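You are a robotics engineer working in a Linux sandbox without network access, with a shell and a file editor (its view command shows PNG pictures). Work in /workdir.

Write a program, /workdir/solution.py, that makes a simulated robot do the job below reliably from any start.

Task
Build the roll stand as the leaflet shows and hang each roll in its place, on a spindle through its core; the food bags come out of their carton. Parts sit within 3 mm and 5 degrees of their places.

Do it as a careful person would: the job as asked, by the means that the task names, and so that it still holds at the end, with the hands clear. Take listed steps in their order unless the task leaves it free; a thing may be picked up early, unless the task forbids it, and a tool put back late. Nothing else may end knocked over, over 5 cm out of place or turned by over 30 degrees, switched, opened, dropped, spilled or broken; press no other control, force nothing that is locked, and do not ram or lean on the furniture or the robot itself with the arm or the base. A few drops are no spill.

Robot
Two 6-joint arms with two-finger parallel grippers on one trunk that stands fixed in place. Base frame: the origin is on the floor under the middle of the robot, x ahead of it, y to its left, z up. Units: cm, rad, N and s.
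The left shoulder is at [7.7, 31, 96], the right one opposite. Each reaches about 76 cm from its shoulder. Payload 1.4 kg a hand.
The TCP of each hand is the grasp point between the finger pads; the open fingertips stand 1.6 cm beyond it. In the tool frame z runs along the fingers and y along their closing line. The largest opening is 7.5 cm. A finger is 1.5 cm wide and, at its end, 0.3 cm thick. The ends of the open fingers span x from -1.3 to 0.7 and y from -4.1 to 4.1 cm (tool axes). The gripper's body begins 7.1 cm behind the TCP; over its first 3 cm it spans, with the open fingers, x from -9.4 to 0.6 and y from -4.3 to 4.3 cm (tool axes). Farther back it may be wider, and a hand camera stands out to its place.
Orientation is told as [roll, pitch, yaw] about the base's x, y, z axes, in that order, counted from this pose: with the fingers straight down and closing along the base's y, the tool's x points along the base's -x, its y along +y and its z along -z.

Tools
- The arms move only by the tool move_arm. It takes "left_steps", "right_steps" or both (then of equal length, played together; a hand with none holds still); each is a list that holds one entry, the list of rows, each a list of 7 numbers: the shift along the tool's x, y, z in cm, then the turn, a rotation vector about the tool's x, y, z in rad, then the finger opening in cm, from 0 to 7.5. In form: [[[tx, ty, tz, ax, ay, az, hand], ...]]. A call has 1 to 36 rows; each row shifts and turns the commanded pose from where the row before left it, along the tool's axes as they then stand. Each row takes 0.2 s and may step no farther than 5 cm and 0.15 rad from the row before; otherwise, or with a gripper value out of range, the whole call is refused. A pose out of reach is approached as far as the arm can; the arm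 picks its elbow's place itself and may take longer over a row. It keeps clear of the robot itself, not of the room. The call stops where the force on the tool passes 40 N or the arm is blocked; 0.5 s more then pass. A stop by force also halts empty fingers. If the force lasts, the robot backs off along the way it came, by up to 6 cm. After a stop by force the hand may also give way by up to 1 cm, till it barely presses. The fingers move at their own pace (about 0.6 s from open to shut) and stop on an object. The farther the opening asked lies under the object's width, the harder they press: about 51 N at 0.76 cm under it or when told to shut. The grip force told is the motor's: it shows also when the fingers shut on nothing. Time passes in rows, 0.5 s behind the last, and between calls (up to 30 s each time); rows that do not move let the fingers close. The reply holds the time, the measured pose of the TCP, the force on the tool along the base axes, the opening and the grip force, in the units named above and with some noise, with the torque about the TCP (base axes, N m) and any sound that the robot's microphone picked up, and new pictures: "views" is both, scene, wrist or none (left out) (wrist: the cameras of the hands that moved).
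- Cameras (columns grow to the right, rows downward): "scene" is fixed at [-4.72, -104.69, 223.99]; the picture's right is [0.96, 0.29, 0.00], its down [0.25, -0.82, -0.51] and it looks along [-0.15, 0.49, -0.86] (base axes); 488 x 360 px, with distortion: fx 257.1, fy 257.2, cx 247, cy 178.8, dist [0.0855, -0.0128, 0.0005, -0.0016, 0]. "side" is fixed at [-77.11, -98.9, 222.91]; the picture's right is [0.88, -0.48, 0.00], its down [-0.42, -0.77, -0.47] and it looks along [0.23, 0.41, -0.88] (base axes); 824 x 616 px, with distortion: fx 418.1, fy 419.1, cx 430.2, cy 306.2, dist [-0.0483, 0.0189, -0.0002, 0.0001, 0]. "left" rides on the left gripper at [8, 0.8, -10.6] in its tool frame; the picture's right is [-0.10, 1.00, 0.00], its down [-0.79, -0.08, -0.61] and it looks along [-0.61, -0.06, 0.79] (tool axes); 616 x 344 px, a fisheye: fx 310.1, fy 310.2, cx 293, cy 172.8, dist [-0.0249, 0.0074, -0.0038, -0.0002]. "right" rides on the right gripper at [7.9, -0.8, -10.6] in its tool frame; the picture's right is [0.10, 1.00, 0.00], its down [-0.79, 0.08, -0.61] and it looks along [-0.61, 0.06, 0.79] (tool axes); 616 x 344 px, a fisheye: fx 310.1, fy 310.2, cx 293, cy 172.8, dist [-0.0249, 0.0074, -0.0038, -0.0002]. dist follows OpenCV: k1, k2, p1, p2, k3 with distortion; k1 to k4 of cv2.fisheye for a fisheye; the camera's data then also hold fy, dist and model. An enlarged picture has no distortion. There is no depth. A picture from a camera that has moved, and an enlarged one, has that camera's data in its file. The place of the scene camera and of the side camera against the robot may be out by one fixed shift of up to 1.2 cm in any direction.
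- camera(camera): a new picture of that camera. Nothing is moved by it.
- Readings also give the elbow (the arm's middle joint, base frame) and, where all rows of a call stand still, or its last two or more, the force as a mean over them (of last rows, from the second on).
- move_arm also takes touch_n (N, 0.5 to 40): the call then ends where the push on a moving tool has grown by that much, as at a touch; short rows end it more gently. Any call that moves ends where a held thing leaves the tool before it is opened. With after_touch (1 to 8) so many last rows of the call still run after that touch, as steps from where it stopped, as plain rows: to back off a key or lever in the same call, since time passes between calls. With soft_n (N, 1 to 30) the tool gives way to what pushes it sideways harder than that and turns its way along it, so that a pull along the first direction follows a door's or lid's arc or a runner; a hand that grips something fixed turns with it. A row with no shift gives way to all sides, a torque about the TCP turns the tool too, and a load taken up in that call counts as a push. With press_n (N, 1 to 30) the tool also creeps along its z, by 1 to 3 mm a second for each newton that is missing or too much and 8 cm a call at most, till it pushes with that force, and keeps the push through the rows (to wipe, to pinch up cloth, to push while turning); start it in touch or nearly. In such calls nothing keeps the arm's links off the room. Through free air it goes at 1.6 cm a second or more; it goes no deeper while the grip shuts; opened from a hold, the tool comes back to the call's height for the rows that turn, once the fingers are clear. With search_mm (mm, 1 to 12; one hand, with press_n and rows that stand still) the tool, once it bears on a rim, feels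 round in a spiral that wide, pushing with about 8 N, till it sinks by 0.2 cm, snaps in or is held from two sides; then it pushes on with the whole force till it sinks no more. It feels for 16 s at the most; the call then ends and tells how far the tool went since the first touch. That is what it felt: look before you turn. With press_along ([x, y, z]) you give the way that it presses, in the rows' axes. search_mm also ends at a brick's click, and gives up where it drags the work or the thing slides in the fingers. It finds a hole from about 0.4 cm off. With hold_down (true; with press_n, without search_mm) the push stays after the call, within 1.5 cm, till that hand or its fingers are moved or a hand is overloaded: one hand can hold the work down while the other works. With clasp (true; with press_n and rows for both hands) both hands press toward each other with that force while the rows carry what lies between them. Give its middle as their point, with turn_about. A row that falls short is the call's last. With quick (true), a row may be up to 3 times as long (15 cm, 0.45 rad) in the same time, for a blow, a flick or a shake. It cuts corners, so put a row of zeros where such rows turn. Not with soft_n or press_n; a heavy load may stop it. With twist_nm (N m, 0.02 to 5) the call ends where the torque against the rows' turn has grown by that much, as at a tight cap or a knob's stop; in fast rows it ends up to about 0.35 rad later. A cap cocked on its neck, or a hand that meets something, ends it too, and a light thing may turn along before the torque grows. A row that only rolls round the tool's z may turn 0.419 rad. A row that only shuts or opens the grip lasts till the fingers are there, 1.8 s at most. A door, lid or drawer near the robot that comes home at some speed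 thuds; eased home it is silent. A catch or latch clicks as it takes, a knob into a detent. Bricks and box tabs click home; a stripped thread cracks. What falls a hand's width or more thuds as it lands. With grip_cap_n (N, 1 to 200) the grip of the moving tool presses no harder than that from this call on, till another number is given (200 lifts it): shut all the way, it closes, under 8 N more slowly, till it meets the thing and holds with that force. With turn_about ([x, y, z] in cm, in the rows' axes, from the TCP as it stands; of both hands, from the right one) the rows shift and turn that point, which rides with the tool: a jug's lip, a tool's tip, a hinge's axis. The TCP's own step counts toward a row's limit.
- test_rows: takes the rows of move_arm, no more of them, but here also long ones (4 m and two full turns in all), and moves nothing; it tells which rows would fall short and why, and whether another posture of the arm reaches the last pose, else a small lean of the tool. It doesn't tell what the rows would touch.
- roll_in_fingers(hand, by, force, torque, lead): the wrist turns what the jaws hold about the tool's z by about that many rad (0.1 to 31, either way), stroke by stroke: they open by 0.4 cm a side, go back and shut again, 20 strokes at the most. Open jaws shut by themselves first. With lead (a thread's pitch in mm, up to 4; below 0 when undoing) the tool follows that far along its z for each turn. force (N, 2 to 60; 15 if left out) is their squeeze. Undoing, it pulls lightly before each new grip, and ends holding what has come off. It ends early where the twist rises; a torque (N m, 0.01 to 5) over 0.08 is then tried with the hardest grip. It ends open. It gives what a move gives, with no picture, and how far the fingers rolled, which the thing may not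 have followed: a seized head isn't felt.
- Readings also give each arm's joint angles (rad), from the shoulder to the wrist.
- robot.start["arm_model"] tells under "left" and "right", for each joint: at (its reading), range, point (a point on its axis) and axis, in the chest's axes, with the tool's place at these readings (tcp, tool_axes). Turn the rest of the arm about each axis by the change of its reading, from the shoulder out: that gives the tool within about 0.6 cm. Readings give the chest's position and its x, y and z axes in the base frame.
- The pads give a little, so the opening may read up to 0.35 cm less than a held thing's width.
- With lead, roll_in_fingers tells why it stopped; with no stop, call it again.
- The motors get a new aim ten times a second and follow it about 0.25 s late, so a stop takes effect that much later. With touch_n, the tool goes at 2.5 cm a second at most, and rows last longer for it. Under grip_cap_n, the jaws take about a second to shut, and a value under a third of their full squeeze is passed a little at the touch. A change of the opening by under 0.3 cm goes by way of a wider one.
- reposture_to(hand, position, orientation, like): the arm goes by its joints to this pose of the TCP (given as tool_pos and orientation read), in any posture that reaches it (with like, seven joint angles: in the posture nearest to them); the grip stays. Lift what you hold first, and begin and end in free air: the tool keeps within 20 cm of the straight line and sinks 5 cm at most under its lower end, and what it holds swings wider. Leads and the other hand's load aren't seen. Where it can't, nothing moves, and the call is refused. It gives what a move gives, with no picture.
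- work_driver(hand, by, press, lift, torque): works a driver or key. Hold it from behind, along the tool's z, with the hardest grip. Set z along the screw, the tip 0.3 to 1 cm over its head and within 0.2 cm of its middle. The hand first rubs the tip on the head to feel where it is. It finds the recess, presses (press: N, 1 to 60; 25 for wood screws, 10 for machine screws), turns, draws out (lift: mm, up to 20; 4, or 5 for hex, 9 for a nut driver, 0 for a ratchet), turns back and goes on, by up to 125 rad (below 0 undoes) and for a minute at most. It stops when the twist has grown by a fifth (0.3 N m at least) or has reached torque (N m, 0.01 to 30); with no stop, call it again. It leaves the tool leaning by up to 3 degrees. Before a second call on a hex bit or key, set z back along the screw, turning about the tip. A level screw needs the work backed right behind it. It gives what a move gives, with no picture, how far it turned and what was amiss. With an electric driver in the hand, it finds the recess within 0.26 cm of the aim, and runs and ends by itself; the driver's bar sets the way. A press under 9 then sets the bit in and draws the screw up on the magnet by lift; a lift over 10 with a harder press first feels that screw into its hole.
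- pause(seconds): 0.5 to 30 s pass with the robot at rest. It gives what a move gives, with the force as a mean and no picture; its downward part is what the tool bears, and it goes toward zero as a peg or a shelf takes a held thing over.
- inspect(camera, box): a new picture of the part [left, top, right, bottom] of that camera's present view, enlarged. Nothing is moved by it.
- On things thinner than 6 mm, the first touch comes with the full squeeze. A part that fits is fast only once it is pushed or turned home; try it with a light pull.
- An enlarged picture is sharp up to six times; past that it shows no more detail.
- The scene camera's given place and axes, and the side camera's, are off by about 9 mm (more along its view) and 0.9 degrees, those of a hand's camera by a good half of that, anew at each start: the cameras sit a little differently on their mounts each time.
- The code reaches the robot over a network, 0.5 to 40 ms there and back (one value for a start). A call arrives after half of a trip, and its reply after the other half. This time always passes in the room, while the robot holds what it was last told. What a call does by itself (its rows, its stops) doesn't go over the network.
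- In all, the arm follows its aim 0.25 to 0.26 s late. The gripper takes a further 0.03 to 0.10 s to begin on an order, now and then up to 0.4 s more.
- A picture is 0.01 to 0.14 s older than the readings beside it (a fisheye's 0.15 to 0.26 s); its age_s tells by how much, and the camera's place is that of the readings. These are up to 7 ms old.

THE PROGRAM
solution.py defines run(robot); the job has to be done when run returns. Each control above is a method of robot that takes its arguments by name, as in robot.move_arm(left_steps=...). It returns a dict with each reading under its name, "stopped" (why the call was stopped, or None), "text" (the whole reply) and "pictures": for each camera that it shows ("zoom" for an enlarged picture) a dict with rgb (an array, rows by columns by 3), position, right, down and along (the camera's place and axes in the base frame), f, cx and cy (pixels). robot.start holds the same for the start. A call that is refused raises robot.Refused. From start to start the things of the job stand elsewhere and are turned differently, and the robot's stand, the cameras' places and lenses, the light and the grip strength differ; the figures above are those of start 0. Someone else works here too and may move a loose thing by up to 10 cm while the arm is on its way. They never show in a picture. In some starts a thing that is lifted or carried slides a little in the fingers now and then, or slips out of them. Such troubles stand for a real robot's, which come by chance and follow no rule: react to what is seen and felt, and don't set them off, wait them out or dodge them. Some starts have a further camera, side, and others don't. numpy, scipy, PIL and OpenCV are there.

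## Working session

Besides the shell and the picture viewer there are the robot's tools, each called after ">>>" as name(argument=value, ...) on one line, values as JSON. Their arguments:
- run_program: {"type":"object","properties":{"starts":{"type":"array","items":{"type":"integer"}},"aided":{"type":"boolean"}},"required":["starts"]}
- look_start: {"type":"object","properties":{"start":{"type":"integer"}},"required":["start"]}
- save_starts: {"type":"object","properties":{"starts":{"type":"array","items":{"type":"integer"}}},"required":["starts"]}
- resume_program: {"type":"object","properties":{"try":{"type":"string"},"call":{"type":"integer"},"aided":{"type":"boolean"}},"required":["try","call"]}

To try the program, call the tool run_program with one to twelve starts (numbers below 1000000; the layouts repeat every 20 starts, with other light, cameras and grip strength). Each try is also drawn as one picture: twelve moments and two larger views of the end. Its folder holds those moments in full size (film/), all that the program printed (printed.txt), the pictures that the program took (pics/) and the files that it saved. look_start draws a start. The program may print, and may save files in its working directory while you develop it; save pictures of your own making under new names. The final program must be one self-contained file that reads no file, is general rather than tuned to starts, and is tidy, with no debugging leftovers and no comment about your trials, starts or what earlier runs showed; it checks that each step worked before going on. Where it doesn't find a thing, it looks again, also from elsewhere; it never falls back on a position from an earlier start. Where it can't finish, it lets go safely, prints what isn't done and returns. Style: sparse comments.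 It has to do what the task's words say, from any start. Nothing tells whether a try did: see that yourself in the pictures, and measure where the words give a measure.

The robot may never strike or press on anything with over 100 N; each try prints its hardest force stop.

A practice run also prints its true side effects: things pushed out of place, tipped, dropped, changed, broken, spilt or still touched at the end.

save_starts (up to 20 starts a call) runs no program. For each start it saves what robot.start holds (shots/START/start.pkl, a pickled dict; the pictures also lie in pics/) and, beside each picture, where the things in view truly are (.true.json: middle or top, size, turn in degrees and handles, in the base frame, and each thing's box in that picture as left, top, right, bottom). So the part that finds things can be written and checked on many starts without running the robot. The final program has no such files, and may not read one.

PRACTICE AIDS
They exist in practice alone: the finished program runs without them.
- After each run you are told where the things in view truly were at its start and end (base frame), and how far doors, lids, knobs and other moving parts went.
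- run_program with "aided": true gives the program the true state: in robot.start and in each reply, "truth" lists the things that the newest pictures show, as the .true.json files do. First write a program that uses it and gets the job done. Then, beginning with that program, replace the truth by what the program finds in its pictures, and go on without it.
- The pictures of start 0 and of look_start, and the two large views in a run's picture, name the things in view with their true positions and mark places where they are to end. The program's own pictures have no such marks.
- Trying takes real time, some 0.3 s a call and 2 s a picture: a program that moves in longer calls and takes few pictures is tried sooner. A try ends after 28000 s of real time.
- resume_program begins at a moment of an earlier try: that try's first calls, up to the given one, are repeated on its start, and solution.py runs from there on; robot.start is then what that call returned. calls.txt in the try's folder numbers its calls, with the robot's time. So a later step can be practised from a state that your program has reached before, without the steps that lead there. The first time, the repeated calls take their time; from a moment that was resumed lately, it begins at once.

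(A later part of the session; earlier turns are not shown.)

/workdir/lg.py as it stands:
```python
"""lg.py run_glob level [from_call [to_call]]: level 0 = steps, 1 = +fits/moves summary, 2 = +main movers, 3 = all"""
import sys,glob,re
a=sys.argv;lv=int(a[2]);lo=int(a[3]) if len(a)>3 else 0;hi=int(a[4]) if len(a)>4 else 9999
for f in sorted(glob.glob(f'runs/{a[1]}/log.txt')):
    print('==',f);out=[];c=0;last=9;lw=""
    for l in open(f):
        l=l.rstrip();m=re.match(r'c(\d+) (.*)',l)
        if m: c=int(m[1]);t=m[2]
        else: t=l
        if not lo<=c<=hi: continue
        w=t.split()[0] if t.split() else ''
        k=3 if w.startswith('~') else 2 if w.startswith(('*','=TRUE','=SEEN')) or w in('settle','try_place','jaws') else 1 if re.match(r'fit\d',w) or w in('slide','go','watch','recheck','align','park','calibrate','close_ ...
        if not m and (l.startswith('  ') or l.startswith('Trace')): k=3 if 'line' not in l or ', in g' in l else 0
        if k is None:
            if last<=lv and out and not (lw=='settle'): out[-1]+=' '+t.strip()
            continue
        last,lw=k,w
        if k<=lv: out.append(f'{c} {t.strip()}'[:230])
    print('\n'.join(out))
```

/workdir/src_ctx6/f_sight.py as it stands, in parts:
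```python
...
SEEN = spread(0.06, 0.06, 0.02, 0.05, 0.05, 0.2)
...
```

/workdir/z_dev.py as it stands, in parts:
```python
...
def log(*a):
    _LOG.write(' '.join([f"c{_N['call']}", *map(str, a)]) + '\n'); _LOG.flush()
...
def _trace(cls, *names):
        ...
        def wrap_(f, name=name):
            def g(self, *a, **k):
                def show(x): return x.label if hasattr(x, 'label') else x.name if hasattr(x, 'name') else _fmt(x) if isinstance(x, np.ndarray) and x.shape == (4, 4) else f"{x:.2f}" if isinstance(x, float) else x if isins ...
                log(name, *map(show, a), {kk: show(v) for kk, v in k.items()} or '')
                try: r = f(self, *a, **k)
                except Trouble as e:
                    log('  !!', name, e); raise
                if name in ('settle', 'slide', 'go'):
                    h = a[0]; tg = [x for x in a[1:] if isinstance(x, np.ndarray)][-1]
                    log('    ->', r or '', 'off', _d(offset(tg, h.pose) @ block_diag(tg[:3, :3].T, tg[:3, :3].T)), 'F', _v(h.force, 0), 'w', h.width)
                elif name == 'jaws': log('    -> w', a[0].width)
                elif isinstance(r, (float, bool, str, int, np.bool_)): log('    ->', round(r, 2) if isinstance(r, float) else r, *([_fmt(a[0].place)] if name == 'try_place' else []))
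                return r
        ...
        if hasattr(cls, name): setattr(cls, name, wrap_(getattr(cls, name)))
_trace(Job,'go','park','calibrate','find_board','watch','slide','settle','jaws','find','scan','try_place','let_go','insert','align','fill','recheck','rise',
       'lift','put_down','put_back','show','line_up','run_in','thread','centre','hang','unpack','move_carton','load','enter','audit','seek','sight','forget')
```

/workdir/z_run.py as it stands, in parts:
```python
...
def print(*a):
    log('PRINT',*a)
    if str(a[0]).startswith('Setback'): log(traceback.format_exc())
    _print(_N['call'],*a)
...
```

>>> run_program(starts=[2,5,8,9,10,14,16,19], aided=true)

```text
start 2: the program ran to its end; ended at 1205 s after 525 calls; force stops 0; side effects: none; picture: runs/023_start2/film.png
truly, at the start (base frame, cm): roll stand base middle [46.5, -8.0, 76.1], turned -87.0 degrees; slotted side panel middle [44.1, 34.4, 80.9], turned 3.0 degrees; notched tie rail middle [44.5, 26.8, 77.1], turned 3.0 degrees; slotted side panel middle [44.3, 30.6, 80.9], turned 3.0 degrees; notched tie rail middle [44.7, 23.0, 77.1], turned 3.0 degrees; roll spindle middle [44.9, 19.7, 76.5], turned 3.0 degrees; white food bag roll middle [43.3, -49.0, 77.0], turned 3.0 degrees; roll spindle middle [44.6, 42.5, 74.1], turned 2.0 degrees; blue cling film roll middle [48.0, -34.1, 76.5], turned 3.0 degrees; roll spindle middle [45.3, 13.1, 76.5], turned 3.0 degrees; brown baking paper roll middle [47.6, -26.8, 76.9], turned 3.0 degrees; roll spindle middle [45.5, 9.8, 76.5], turned 3.0 degrees; silver foil roll middle [48.4, -41.4, 76.5], turned 3.0 degrees; opened carton middle [49.0, -48.6, 78.3], turned -87.0 degrees; green parts board middle [57.0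, -7.4, 75.1], turned -87.0 degrees
truly, at the end (base frame, cm): roll stand base middle [46.5, -8.0, 76.1], turned -87.0 degrees; slotted side panel middle [45.8, 3.2, 82.4], turned 3.0 degrees; notched tie rail middle [34.3, -8.6, 80.9], turned -87.0 degrees; slotted side panel middle [47.0, -19.2, 82.4], turned 3.0 degrees; notched tie rail middle [58.6, -7.4, 86.3], turned -87.0 degrees; roll spindle middle [49.1, -7.8, 84.2], turned -87.0 degrees; white food bag roll middle [48.4, -34.1, 76.7], turned 3.0 degrees; roll spindle middle [44.6, 42.5, 74.1], turned 2.0 degrees; blue cling film roll middle [43.6, -8.0, 82.2], turned 93.0 degrees; roll spindle middle [54.8, -7.6, 85.4], turned -87.0 degrees; brown baking paper roll middle [49.1, -7.9, 83.5], turned 94.0 degrees; roll spindle middle [43.7, -8.1, 83.0], turned -87.0 degrees; silver foil roll middle [54.8, -7.5, 84.7], turned 93.0 degrees; opened carton middle [49.0, -48.6, 78.3], turned -87.0 degrees
193 Setback: the spindle does not run into the silver roll.
265 Setback: the spindle is not where it was.
344 Setback: the spindle is not where it was.
431 Setback: the spindle is not where it was.
439 Setback: the spindle is not where it was.
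461 Setback: no hand can bring the spindle to its place.
465 Setback: no hand can bring the spindle to its place.
486 Setback: no hand can bring the spindle to its place.
490 Setback: no hand can bring the spindle to its place.
511 Setback: no hand can bring the spindle to its place.
515 Setback: no hand can bring the spindle to its place.
525 Not done: white roll.
525 1204.8 2346

start 5: the program ran to its end; ended at 1097 s after 481 calls; force stops 0; side effects: rs rod1 on the floor; picture: runs/023_start5/film.png
truly, at the start (base frame, cm): roll stand base middle [45.9, 4.5, 76.1], turned 88.0 degrees; slotted side panel middle [46.7, 44.4, 80.9], turned -1.0 degrees; notched tie rail middle [46.6, 36.8, 77.1], turned -1.0 degrees; slotted side panel middle [46.6, 40.6, 80.9], turned -1.0 degrees; notched tie rail middle [46.5, 33.0, 77.1], turned -1.0 degrees; roll spindle middle [46.5, 29.7, 76.5], turned -1.0 degrees; white food bag roll middle [40.2, -38.7, 77.0], turned -1.0 degrees; roll spindle middle [46.4, 26.4, 76.5], turned -1.0 degrees; blue cling film roll middle [45.9, -24.2, 76.5], turned -1.0 degrees; roll spindle middle [46.4, 23.1, 76.5], turned -1.0 degrees; brown baking paper roll middle [45.9, -16.9, 76.9], turned -1.0 degrees; roll spindle middle [46.4, 19.8, 76.5], turned -1.0 degrees; silver foil roll middle [45.8, -31.5, 76.5], turned -1.0 degrees; opened carton middle [45.9, -38.8, 78.3], turned -91.0 degrees; green parts board middle [56.7, 1.8, 75.1], turned -91.0 degrees
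truly, at the end (base frame, cm): roll stand base middle [45.9, 4.5, 76.1], turned 88.0 degrees; slotted side panel middle [46.2, 15.7, 82.4], turned -2.0 degrees; notched tie rail middle [33.7, 4.9, 80.9], turned -92.0 degrees; slotted side panel middle [45.5, -6.7, 82.4], turned -2.0 degrees; notched tie rail middle [58.0, 4.1, 86.3], turned -92.0 degrees; roll spindle middle [54.2, 3.5, 85.4], turned -91.0 degrees; white food bag roll middle [37.5, -46.4, 76.4], turned 31.0 degrees; roll spindle middle [6.8, 37.6, 0.6], turned 161.0 degrees; blue cling film roll middle [42.9, 4.6, 82.3], turned 89.0 degrees; roll spindle middle [48.7, 4.6, 84.2], turned -92.0 degrees; brown baking paper roll middle [48.7, 4.5, 83.5], turned 88.0 degrees; roll spindle middle [43.1, 4.8, 83.0], turned -92.0 degrees; silver foil roll middle [54.2, 3.7, 84.7], turned 89.0 degrees; opened carton middle [46.9, -40.4, 78.8], turned -58.0 degrees
212 Setback: the spindle slipped out of the left hand.
290 Setback: the blue slipped out of the right hand.
388 Setback: the white is not where it was.
401 Setback: the fingers did not close on the white.
414 Setback: the fingers did not close on the white.
428 Setback: the fingers did not close on the white.
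441 Setback: the fingers did not close on the white.
450 Setback: the white is not where it was.
470 Setback: the white is not where it was.
479 Setback: the white is not where it was.
481 Not done: white roll.
481 1097.5 2073

start 8: the program ran to its end; ended at 1021 s after 450 calls; force stops 0; side effects: none; picture: runs/023_start8/film.png
truly, at the start (base frame, cm): roll stand base middle [47.7, -3.4, 76.1], turned -92.0 degrees; slotted side panel middle [48.9, 39.1, 80.9], turned -2.0 degrees; notched tie rail middle [48.7, 31.5, 77.1], turned -2.0 degrees; slotted side panel middle [48.8, 35.3, 80.9], turned -2.0 degrees; notched tie rail middle [48.6, 27.7, 77.1], turned -2.0 degrees; roll spindle middle [48.5, 24.4, 76.5], turned -2.0 degrees; white food bag roll middle [43.9, -54.8, 75.6], turned -10.0 degrees; roll spindle middle [48.4, 21.1, 76.5], turned -2.0 degrees; blue cling film roll middle [46.9, -29.5, 76.5], turned -2.0 degrees; roll spindle middle [48.3, 17.8, 76.5], turned -2.0 degrees; brown baking paper roll middle [47.2, -22.2, 76.9], turned -2.0 degrees; roll spindle middle [48.2, 14.5, 76.5], turned -2.0 degrees; silver foil roll middle [46.7, -36.8, 76.5], turned -2.0 degrees; opened carton middle [46.8, -44.1, 78.3], turned -92.0 degrees; green parts board middle [58.2, -3.7, 75.1], turned -92.0 degrees; roll stand leaflet middle [75.4, -26.2, 88.0], turned -92.0 degrees
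truly, at the end (base frame, cm): roll stand base middle [47.7, -3.4, 76.1], turned -92.0 degrees; slotted side panel middle [48.0, 7.8, 82.4], turned -2.0 degrees; notched tie rail middle [35.5, -3.1, 80.9], turned -92.0 degrees; slotted side panel middle [47.3, -14.6, 82.4], turned -2.0 degrees; notched tie rail middle [59.9, -3.8, 86.3], turned -92.0 degrees; roll spindle middle [48.3, 17.7, 76.5], turned -1.0 degrees; white food bag roll middle [43.9, -54.8, 75.6], turned -10.0 degrees; roll spindle middle [50.4, -3.3, 84.2], turned -92.0 degrees; blue cling film roll middle [44.7, -3.2, 82.3], turned 88.0 degrees; roll spindle middle [56.1, -3.6, 85.4], turned -92.0 degrees; brown baking paper roll middle [50.4, -3.5, 83.5], turned 88.0 degrees; roll spindle middle [44.8, -3.2, 83.0], turned -92.0 degrees; silver foil roll middle [56.0, -3.6, 84.7], turned 88.0 degrees; opened carton middle [46.8, -44.1, 78.3], turned -92.0 degrees
253 Setback: the blue slipped out of the right hand.
279 Setback: the spindle slipped out of the left hand.
354 Setback: no hand can bring the white to its place.
358 Setback: no hand can bring the white to its place.
380 Setback: no hand can bring the white to its place.
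386 Setback: no hand can bring the white to its place.
409 Setback: no hand can bring the white to its place.
413 Setback: no hand can bring the white to its place.
436 Setback: no hand can bring the white to its place.
440 Setback: no hand can bring the white to its place.
450 Not done: white roll.
450 1020.9 1956

start 9: the program ran to its end; ended at 1001 s after 468 calls; force stops 0; side effects: none; picture: runs/023_start9/film.png
truly, at the start (base frame, cm): roll stand base middle [35.4, 11.1, 76.1], turned -90.0 degrees; slotted side panel middle [35.1, 53.6, 80.9], turned 0.0 degrees; notched tie rail middle [35.2, 46.0, 77.1], turned 0.0 degrees; slotted side panel middle [35.1, 49.8, 80.9], turned 0.0 degrees; notched tie rail middle [35.2, 42.2, 77.1], turned 0.0 degrees; roll spindle middle [35.2, 38.9, 76.5], turned 0.0 degrees; white food bag roll middle [30.3, -29.6, 77.0], turned 0.0 degrees; roll spindle middle [35.3, 35.6, 76.5], turned 0.0 degrees; blue cling film roll middle [43.0, -14.7, 76.5], turned 1.0 degrees; roll spindle middle [35.3, 32.3, 76.5], turned 0.0 degrees; brown baking paper roll middle [35.6, -7.7, 76.9], turned 0.0 degrees; roll spindle middle [35.3, 29.0, 76.5], turned 0.0 degrees; silver foil roll middle [35.7, -22.3, 76.5], turned 0.0 degrees; green parts board middle [45.9, 11.2, 75.1], turned -90.0 degrees; opened carton middle [36.0, -29.6, 78.3], turned -90.0 degrees; roll stand leaflet middle [64.0, -10.7, 88.0], turned -90.0 degrees
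truly, at the end (base frame, cm): roll stand base middle [35.4, 11.1, 76.1], turned -90.0 degrees; slotted side panel middle [35.4, 22.3, 82.4], turned 1.0 degrees; notched tie rail middle [23.2, 11.0, 80.9], turned -90.0 degrees; slotted side panel middle [35.5, -0.1, 82.4], turned 0.0 degrees; notched tie rail middle [47.7, 11.2, 86.3], turned -90.0 degrees; roll spindle middle [32.7, 11.1, 83.0], turned -90.0 degrees; white food bag roll middle [26.5, -38.9, 76.4], turned 55.0 degrees; roll spindle middle [38.3, 11.2, 84.2], turned -90.0 degrees; blue cling film roll middle [32.7, 11.0, 82.3], turned 90.0 degrees; roll spindle middle [43.9, 11.3, 85.4], turned -90.0 degrees; brown baking paper roll middle [38.3, 11.0, 83.5], turned 91.0 degrees; roll spindle middle [35.3, 29.0, 76.5], turned 0.0 degrees; silver foil roll middle [44.0, 11.1, 84.7], turned 90.0 degrees; opened carton middle [32.2, -30.2, 78.7], turned -33.0 degrees
366 Setback: the white is not where it was.
380 Setback: the fingers did not close on the white.
396 Setback: the fingers did not close on the white.
410 Setback: the fingers did not close on the white.
423 Setback: the fingers did not close on the white.
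437 Setback: the fingers did not close on the white.
451 Setback: the fingers did not close on the white.
465 Setback: the fingers did not close on the white.
468 Not done: white roll.
468 1001.2 1848

start 10: the program ran to its end; ended at 1010 s after 428 calls; force stops 0; side effects: none; picture: runs/023_start10/film.png
truly, at the start (base frame, cm): roll stand base middle [41.2, -13.3, 76.1], turned -90.0 degrees; slotted side panel middle [41.3, 29.2, 80.9], turned 0.0 degrees; notched tie rail middle [41.3, 21.6, 77.1], turned 0.0 degrees; slotted side panel middle [41.3, 25.4, 80.9], turned 0.0 degrees; notched tie rail middle [41.3, 17.8, 77.1], turned 0.0 degrees; roll spindle middle [41.3, 14.5, 76.5], turned 0.0 degrees; white food bag roll middle [26.3, -52.8, 76.7], turned 88.0 degrees; roll spindle middle [41.3, 11.2, 76.5], turned 0.0 degrees; blue cling film roll middle [45.7, -39.8, 76.5], turned -170.0 degrees; roll spindle middle [41.3, 7.9, 76.5], turned 0.0 degrees; brown baking paper roll middle [41.2, -32.1, 76.9], turned 0.0 degrees; roll spindle middle [41.3, 4.6, 76.5], turned 0.0 degrees; silver foil roll middle [41.1, -46.7, 76.5], turned 0.0 degrees; opened carton middle [41.3, -54.0, 78.3], turned -90.0 degrees; green parts board middle [51.7, -13.3, 75.1], turned -90.0 degrees; roll stand leaflet middle [69.5, -35.4, 88.0], turned -90.0 degrees
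truly, at the end (base frame, cm): roll stand base middle [41.2, -13.3, 76.1], turned -90.0 degrees; slotted side panel middle [41.3, -2.1, 82.4], turned 0.0 degrees; notched tie rail middle [29.1, -13.3, 80.9], turned -90.0 degrees; slotted side panel middle [41.3, -24.5, 82.4], turned 0.0 degrees; notched tie rail middle [53.5, -13.3, 86.3], turned 90.0 degrees; roll spindle middle [38.5, -13.3, 83.0], turned -90.0 degrees; white food bag roll middle [33.1, -13.3, 81.1], turned -90.0 degrees; roll spindle middle [44.0, -13.2, 84.2], turned -90.0 degrees; blue cling film roll middle [38.5, -13.2, 82.3], turned -90.0 degrees; roll spindle middle [49.7, -13.3, 85.4], turned -90.0 degrees; brown baking paper roll middle [44.1, -13.4, 83.5], turned 90.0 degrees; roll spindle middle [32.9, -13.2, 81.7], turned -90.0 degrees; silver foil roll middle [49.7, -13.4, 84.7], turned 90.0 degrees; opened carton middle [41.3, -54.0, 78.3], turned -90.0 degrees
131 Setback: no free way for the right hand.
428 The stand is built and the rolls hang.
428 1010.1 2029

start 14: the program ran to its end; ended at 913 s after 390 calls; force stops 0; side effects: none; picture: runs/023_start14/film.png
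truly, at the start (base frame, cm): roll stand base middle [43.6, -4.6, 76.1], turned 88.0 degrees; slotted side panel middle [47.1, 37.2, 80.9], turned -1.0 degrees; notched tie rail middle [47.0, 29.6, 77.1], turned -1.0 degrees; slotted side panel middle [47.0, 33.4, 80.9], turned -1.0 degrees; notched tie rail middle [47.0, 25.8, 77.1], turned -1.0 degrees; roll spindle middle [46.9, 22.5, 76.5], turned -1.0 degrees; white food bag roll middle [40.8, -45.9, 77.0], turned -1.0 degrees; roll spindle middle [46.9, 19.2, 76.5], turned -1.0 degrees; blue cling film roll middle [46.4, -31.4, 76.5], turned -1.0 degrees; roll spindle middle [46.9, 15.9, 76.5], turned -1.0 degrees; brown baking paper roll middle [46.5, -24.1, 76.9], turned -1.0 degrees; roll spindle middle [46.8, 12.6, 76.5], turned -1.0 degrees; silver foil roll middle [42.1, -38.6, 76.5], turned 180.0 degrees; opened carton middle [46.5, -46.0, 78.3], turned -91.0 degrees; green parts board middle [57.2, -5.4, 75.1], turned -91.0 degrees; roll stand leaflet middle [74.8, -27.5, 88.0], turned -91.0 degrees
truly, at the end (base frame, cm): roll stand base middle [43.6, -4.6, 76.1], turned 88.0 degrees; slotted side panel middle [43.9, 6.6, 82.4], turned -2.0 degrees; notched tie rail middle [31.3, -4.2, 80.9], turned -92.0 degrees; slotted side panel middle [43.2, -15.8, 82.4], turned -2.0 degrees; notched tie rail middle [55.8, -5.0, 86.3], turned -92.0 degrees; roll spindle middle [40.7, -4.6, 83.0], turned -92.0 degrees; white food bag roll middle [35.2, -4.3, 81.0], turned 88.0 degrees; roll spindle middle [46.4, -4.6, 84.2], turned -92.0 degrees; blue cling film roll middle [40.8, -4.5, 82.3], turned 88.0 degrees; roll spindle middle [52.0, -4.9, 85.4], turned -92.0 degrees; brown baking paper roll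 middle [46.3, -4.6, 83.5], turned 88.0 degrees; roll spindle middle [35.3, -4.3, 81.7], turned -92.0 degrees; silver foil roll middle [52.0, -4.8, 84.7], turned -92.0 degrees; opened carton middle [46.9, -46.0, 78.3], turned -87.0 degrees
390 The stand is built and the rolls hang.
390 912.7 1854

start 16: the program ran to its end; ended at 328 s after 142 calls; force stops 0; side effects: rs rail0 is still touched; picture: runs/023_start16/film.png
truly, at the start (base frame, cm): roll stand base middle [45.0, -2.5, 76.1], turned -90.0 degrees; slotted side panel middle [45.3, 40.0, 80.9], turned 0.0 degrees; notched tie rail middle [45.2, 32.4, 77.1], turned 0.0 degrees; slotted side panel middle [45.2, 36.2, 80.9], turned 0.0 degrees; notched tie rail middle [45.2, 28.6, 77.1], turned 0.0 degrees; roll spindle middle [45.2, 25.3, 76.5], turned 0.0 degrees; white food bag roll middle [39.2, -43.2, 77.0], turned 0.0 degrees; roll spindle middle [45.1, 22.0, 76.5], turned 0.0 degrees; blue cling film roll middle [41.8, -33.4, 76.5], turned -16.0 degrees; roll spindle middle [45.1, 18.7, 76.5], turned 0.0 degrees; brown baking paper roll middle [44.8, -21.3, 76.9], turned 0.0 degrees; roll spindle middle [45.1, 15.4, 76.5], turned 0.0 degrees; silver foil roll middle [40.4, -54.1, 75.3], turned 170.0 degrees; opened carton middle [44.9, -43.2, 78.3], turned -90.0 degrees; green parts board middle [55.5, -2.6, 75.1], turned -90.0 degrees; roll stand leaflet middle [73.2, -24.7, 88.0], turned -90.0 degrees
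truly, at the end (base frame, cm): roll stand base middle [45.0, -2.5, 76.1], turned -90.0 degrees; slotted side panel middle [45.0, 8.7, 82.4], turned 0.0 degrees; notched tie rail middle [42.1, 28.6, 95.5], turned -179.0 degrees; slotted side panel middle [45.0, -13.7, 82.4], turned 0.0 degrees; notched tie rail middle [45.2, 28.6, 77.1], turned 0.0 degrees; roll spindle middle [45.2, 25.3, 76.5], turned 0.0 degrees; white food bag roll middle [39.2, -43.2, 77.0], turned 0.0 degrees; roll spindle middle [45.1, 22.0, 76.5], turned 0.0 degrees; blue cling film roll middle [41.8, -33.4, 76.5], turned -16.0 degrees; roll spindle middle [45.1, 18.7, 76.5], turned 0.0 degrees; brown baking paper roll middle [44.8, -21.3, 76.9], turned 0.0 degrees; roll spindle middle [45.1, 15.4, 76.5], turned 0.0 degrees; silver foil roll middle [40.4, -54.1, 75.3], turned 170.0 degrees; green parts board middle [55.5, -2.6, 75.1], turned -90.0 degrees
109 Setback: the right hand cannot reach along its way.
114 Setback: the right hand cannot reach along its way.
119 Setback: the right hand cannot reach along its way.
123 Setback: no hand can bring the rear rail to its place.
127 Setback: no hand can bring the rear rail to its place.
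131 Setback: no hand can bring the rear rail to its place.
135 Setback: no hand can bring the rear rail to its place.
139 Setback: no hand can bring the rear rail to its place.
142 Setback: the right hand cannot reach along its way.
142 Setback: the right hand cannot reach its goal.
142 Setback: the right hand cannot reach its goal.
142 Not done: rear rail, front rail, silver roll, brown roll, blue roll, white roll.
142 327.6 711

start 19: the program ran to its end; ended at 1020 s after 428 calls; force stops 0; side effects: none; picture: runs/023_start19/film.png
truly, at the start (base frame, cm): roll stand base middle [34.0, -4.8, 76.1], turned -90.0 degrees; slotted side panel middle [34.0, 37.7, 80.9], turned 0.0 degrees; notched tie rail middle [34.0, 30.1, 77.1], turned 0.0 degrees; slotted side panel middle [34.0, 33.9, 80.9], turned 0.0 degrees; notched tie rail middle [34.0, 26.3, 77.1], turned 0.0 degrees; roll spindle middle [34.0, 23.0, 76.5], turned 0.0 degrees; white food bag roll middle [19.4, -46.1, 76.7], turned 94.0 degrees; roll spindle middle [34.0, 19.7, 76.5], turned 0.0 degrees; blue cling film roll middle [34.0, -30.9, 76.5], turned 0.0 degrees; roll spindle middle [34.0, 16.4, 76.5], turned 0.0 degrees; brown baking paper roll middle [34.0, -23.6, 76.9], turned 0.0 degrees; roll spindle middle [34.0, 13.1, 76.5], turned 0.0 degrees; silver foil roll middle [33.4, -52.9, 75.3], turned -5.0 degrees; opened carton middle [34.2, -45.5, 78.3], turned -90.0 degrees; green parts board middle [44.5, -4.8, 75.1], turned -90.0 degrees; roll stand leaflet middle [62.4, -26.8, 88.0], turned -90.0 degrees
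truly, at the end (base frame, cm): roll stand base middle [34.0, -4.8, 76.1], turned -90.0 degrees; slotted side panel middle [33.9, 6.4, 82.4], turned 0.0 degrees; notched tie rail middle [21.8, -4.8, 80.9], turned -90.0 degrees; slotted side panel middle [34.0, -16.0, 82.4], turned 0.0 degrees; notched tie rail middle [46.2, -4.8, 86.3], turned -90.0 degrees; roll spindle middle [25.7, -4.6, 81.7], turned 90.0 degrees; white food bag roll middle [25.7, -4.9, 81.0], turned -90.0 degrees; roll spindle middle [31.1, -4.7, 83.0], turned 90.0 degrees; blue cling film roll middle [31.1, -4.7, 82.3], turned 90.0 degrees; roll spindle middle [36.7, -4.8, 84.2], turned 90.0 degrees; brown baking paper roll middle [36.7, -4.8, 83.5], turned 90.0 degrees; roll spindle middle [42.4, -4.8, 85.4], turned 90.0 degrees; silver foil roll middle [42.4, -4.7, 84.7], turned 90.0 degrees; opened carton middle [34.2, -45.5, 78.3], turned -90.0 degrees
402 Setback: the right panel does not sit in its place.
408 Setback: the right panel is out of place under the rails.
411 Setback: the right panel is out of place under the rails.
414 Setback: the right panel is out of place under the rails.
417 Setback: the right panel is out of place under the rails.
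420 Setback: the right panel is out of place under the rails.
423 Setback: the right panel is out of place under the rails.
426 Setback: the right panel is out of place under the rails.
428 Not done: right panel.
428 1020.2 1948
```

```bash
cd /workdir
python3 lg.py 023_start16 1 95 125 | cut -c1-200; python3 lg.py 023_start16 3 104 109 | grep -A14 Traceback | cut -c1-150 | head -40
```

```text
== runs/023_start16/log.txt
95 recheck . .
96 fit21 0.8s 333:0.96 766:0.98
96 align right (12.2,0,14.4|0,-3,-90) 0.20 .
100 recheck . .
101 fit22 0.7s 304:0.93 758:0.98
104 recheck . .
105 fit23 0.7s 308:0.97 770:0.98
105 enter right rear rail (12.2,0,10|0,0,-90) .
105 slide right (57.1,-6.8,89.6|180,49,-91) (57.1,-6.8,89.5|180,49,-91) (57.1,-6.8,89.5|180,49,-91) (57.1,-6.8,89.5|180,49,-91) (57.1,-6.8,89.4|180,49,-91) (57.1,-6.8,89.4|180,49,-91) (57.1,-6.8,89.3|
107 recheck . .
108 fit24 0.8s 115:0.96 732:0.98
108 slide right (57.1,-6.8,92.7|180,51,-91) ->  off (0.02,-0.11,0.02|0,-0.2,0) F 1,0,1 w 0.71
109 align right (12.3,0,15.9|0,-3,-90) 0.50 .
109 !! settle the right hand cannot reach along its way
109 !! align the right hand cannot reach along its way
109 !! insert the right hand cannot reach along its way
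109 !! fill the right hand cannot reach along its way
109 PRINT Setback: the right hand cannot reach along its way.
109 Traceback (most recent call last):
109 File "solution.py", line 2344, in work
109 File "solution.py", line 2301, in step
109 File "solution.py", line 1959, in fill
109 File "solution.py", line 1916, in insert
109 File "solution.py", line 1898, in align
109 File "solution.py", line 949, in settle
109 File "solution.py", line 793, in way_to
109 <run_path>.Trouble: the right hand cannot reach along its way
109 
109 RECOVER 1 t=267
110 rise left 1.50
111 rise right 1.50
111 seek left rail
111 sight . rail
112 recheck . . .
112 fit25 0.8s 774:0.98 323:0.95
112 seek left base
112 sight . base
113 recheck . . .
113 fit26 0.4s 773:0.98
113 STEP t=271
113 fill rear rail
113 insert right rear rail
113 go right (57,-6.9,93.2|179,51,-91) ->  off (-0.11,0.18,0.01|0.2,0,0.4) F -13,-3,1 w 0.71
114 watch left . {'span': '.', 'steep': '0.35', 'avoid': '.'}
114 align right (12.2,0,15.9|0,-3,-90) 0.50 .
114 !! settle the right hand cannot reach along its way
114 !! align the right hand cannot reach along its way
114 !! insert the right hand cannot reach along its way
114 !! fill the right hand cannot reach along its way
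114 PRINT Setback: the right hand cannot reach along its way.
114 Traceback (most recent call last):
114 File "solution.py", line 2344, in work
114 File "solution.py", line 2301, in step
114 File "solution.py", line 1959, in fill
114 File "solution.py", line 1916, in insert
114 File "solution.py", line 1898, in align
114 File "solution.py", line 949, in settle
114 File "solution.py", line 793, in way_to
114 <run_path>.Trouble: the right hand cannot reach along its way
114 
114 RECOVER 2 t=273
115 rise left 1.50
116 rise right 1.50
116 seek left rail
116 sight . rail
117 recheck . . .
117 fit27 1.4s 777:0.98 322:0.96
117 seek left base
117 sight . base
118 recheck . . .
118 fit28 0.3s 776:0.98
118 STEP t=278
118 fill rear rail
118 insert right rear rail
118 go right (57.1,-6.9,93.2|180,51,-91) ->  off (0.08,-0.07,-0.19|-0.1,0.1,-0.3) F -7,-2,0 w 0.71
119 watch left . {'span': '.', 'steep': '0.35', 'avoid': '.'}
119 align right (12.2,0,15.9|0,-3,-90) 0.50 .
119 !! settle the right hand cannot reach along its way
119 !! align the right hand cannot reach along its way
119 !! insert the right hand cannot reach along its way
119 !! fill the right hand cannot reach along its way
119 PRINT Setback: the right hand cannot reach along its way.
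119 Traceback (most recent call last):
119 File "solution.py", line 2344, in work
119 File "solution.py", line 2301, in step
119 File "solution.py", line 1959, in fill
119 File "solution.py", line 1916, in insert
119 File "solution.py", line 1898, in align
119 File "solution.py", line 949, in settle
119 File "solution.py", line 793, in way_to
119 <run_path>.Trouble: the right hand cannot reach along its way
119 
119 RECOVER 3 t=279
120 rise left 1.50
121 rise right 1.50
121 seek left rail
121 sight . rail
122 recheck . . .
122 fit29 0.8s 766:0.98 321:0.94
122 seek left base
122 sight . base
123 recheck . . .
123 fit30 0.3s 773:0.98
123 STEP t=284
123 fill rear rail
123 !! fill no hand can bring the rear rail to its place
123 PRINT Setback: no hand can bring the rear rail to its place.
123 Traceback (most recent call last):
123 File "solution.py", line 2344, in work
123 File "solution.py", line 2301, in step
123 File "solution.py", line 1958, in fill
123 <run_path>.Trouble: no hand can bring the rear rail to its place
123 
123 RECOVER 4 t=284
124 rise left 1.50
125 rise right 1.50
125 seek left rail
125 sight . rail
109 Traceback (most recent call last):
109 File "solution.py", line 2344, in work
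109 if not self.step():
109 ~~~~~~~~~^^
109 File "solution.py", line 2478, in g
109 fn(self,*a,**k);return old(self,*a,**k)
109 ~~~^^^^^^^^^^^^^
109 File "solution.py", line 2301, in step
109 self.fill(slot)
109 ~~~~~~~~~^^^^^^
109 File "solution.py", line 2439, in g
109 try: r = f(self, *a, **k)
109 ~^^^^^^^^^^^^^^^
109 File "solution.py", line 1959, in fill
109 self.insert(self.fetch(part, steps), seat)
```

```bash
cd /workdir && cat > lg.py <<'E'
"""lg.py run_glob level [from_call [to_call]]: level 0 = steps, 1 = +fits/moves summary, 2 = +main movers, 3 = all"""
import sys,glob,re
a=sys.argv;lv=int(a[2]);lo=int(a[3]) if len(a)>3 else 0;hi=int(a[4]) if len(a)>4 else 9999
for f in sorted(glob.glob(f'runs/{a[1]}/log.txt')):
    print('==',f);out=[];c=0;last=9;lw="";pw=''
    for l in open(f):
        l=l.rstrip();m=re.match(r'c(\d+) (.*)',l)
        if not m: continue
        c=int(m[1]);t=m[2]
        if not lo<=c<=hi: continue
        w=t.split()[0] if t.split() else ''
        if w=='Traceback' or (w=='!!' and pw=='!!'): continue
        pw=w
        k=3 if w.startswith('~') or w in('recheck','sight','try_place') else 2 if w.startswith(('*','=TRUE','=SEEN')) or w in('settle','jaws','rise') else 1 if re.match(r'fit\d',w) or w in('slide','go','watch','align','park','calibrate','let_go','scan','lift','show','seek','RELEASE','enter','audit','insert','fill','load','line_up','run_in','find','!!') else None if w=='->' else 0
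        if k is None:
            if last<=lv and out and not (lw=='settle'): out[-1]+=' '+t.strip()
            continue
        last,lw=k,w
        if w=='slide': t=re.sub(r'(\([^()]*\) )+(\([^()]*\) )',r'..\2',t)
        t=re.sub(r"\{[^}]*\}|( \.)+(?= |$)| sd \([^)]*\)" if lv<3 else r"\{[^}]*\}",'',t)
        if k<=lv: out.append(f'{c} {t.strip()}'[:200])
    print('\n'.join(out))
E
python3 lg.py 023_start16 0 0 112; python3 lg.py 023_start16 2 104 108; python3 lg.py 023_start16 1 138 142
```

```text
== runs/023_start16/log.txt
0 find_board
10 FOUND base (0,-0.1,0|0,0,0)
10 FOUND carton (0.3,-40.7,0|0,0,1)
10 FOUND silver (-4.1,-52.1,0.6|0,0,170)
10 FOUND brown (0,-19,2.1|0,0,0)
10 FOUND blue (-3,-31.1,1.8|0,0,164)
13 FOUND white (-5.5,-40.7,2.3|0,0,0)
13 STEP t=42
13 TAKE left panel x-4.7 z5.4 l0.6 s0.0
42 STEP t=110
42 TAKE left panel x1.2 z6.6 l0.3 s0.0
68 STEP t=169
68 TAKE left rail x-6.0 z2.1 l0.6 s0.0
72 RELOCATE rail (-0.07,0,0.06|0,0.1,0) -> True -> 1
79 TAKE right rail x-4.5 z2.1 l0.9 s0.0
109 PRINT Setback: the right hand cannot reach along its way.
109 RECOVER 1 t=267
== runs/023_start16/log.txt
105 fit23 0.7s 308:0.97 770:0.98
105 *right (-0.04,0.01,0.06|-0.2,0.1,0)
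105 *left (0.04,0.01,-0.01|0,0.1,0)
105 *rail (0.01,0,0.03|0.1,0.1,0) 152:0.98 38:0.98
105 *base (-0.01,0.01,-0.02|0,0,0) 394:0.97 214:0.97
105 =SEEN rail (12.1,0.1,16.1) tilt 2 h 4.3 err (0.1,0,0|-0.3)
105 =SEEN base (0,0,1.4) tilt 0 h 2.8 err (0.1,0,0|-0.4)
105 enter right rear rail (12.2,0,10|0,0,-90)
105 slide right ..(57.1,-6.9,87.8|180,51,-91) ->  off (-0.09,-0.08,0.4|0.1,-0.1,0.1) F -4,0,-1 w 0.71
108 fit24 0.8s 115:0.96 732:0.98
108 *right (-0.17,-0.1,0.08|0,0,0.1)
108 *left (0.04,0.01,0|0,0,0)
108 *rail (-0.08,0.12,-0.04|0.4,-0.3,-0.6) 127:0.97 28:0.93
108 *base (-0.06,-0.04,-0.01|0,-0.1,0.3) 192:0.97 114:0.98
108 =SEEN rail (12.2,0,13.1) tilt 0 h 3.2 err (0.2,0.1,-0.1|-0.9)
108 =SEEN base (0,0,1.4) tilt 0 h 2.8 err (0,-0.1,0|-0.1) -> False
108 slide right (57.1,-6.8,92.7|180,51,-91)
== runs/023_start16/log.txt
138 fit37 1.0s 695:0.92 260:0.98
138 seek left base
139 fit38 0.9s 684:0.97
139 STEP t=312
139 fill rear rail
139 !! fill no hand can bring the rear rail to its place
139 PRINT Setback: no hand can bring the rear rail to its place.
139 park left
140 put_back right
140 put_down right
140 go right (37.8,29.2,94|160,87,159) ->  off (0.21,-0.01,-0.76|-1.4,0.3,0.4) F -1,0,1 w 0.71
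142 fit39 0.1s 66:0.95
142 slide right (37.8,29.2,79.1|165,87,163)
142 !! slide the right hand cannot reach along its way
142 PRINT Setback: the right hand cannot reach along its way.
142 park left
142 put_back right
142 put_down right
142 go right (37.8,29.2,81.1|165,87,163)
142 !! go the right hand cannot reach its goal
142 PRINT Setback: the right hand cannot reach its goal.
142 park left
142 put_back right
142 put_down right
142 go right (37.8,29.2,81.1|165,87,163)
142 !! go the right hand cannot reach its goal
142 PRINT Setback: the right hand cannot reach its goal.
142 PRINT Not done: rear rail, front rail, silver roll, brown roll, blue roll, white roll.
```

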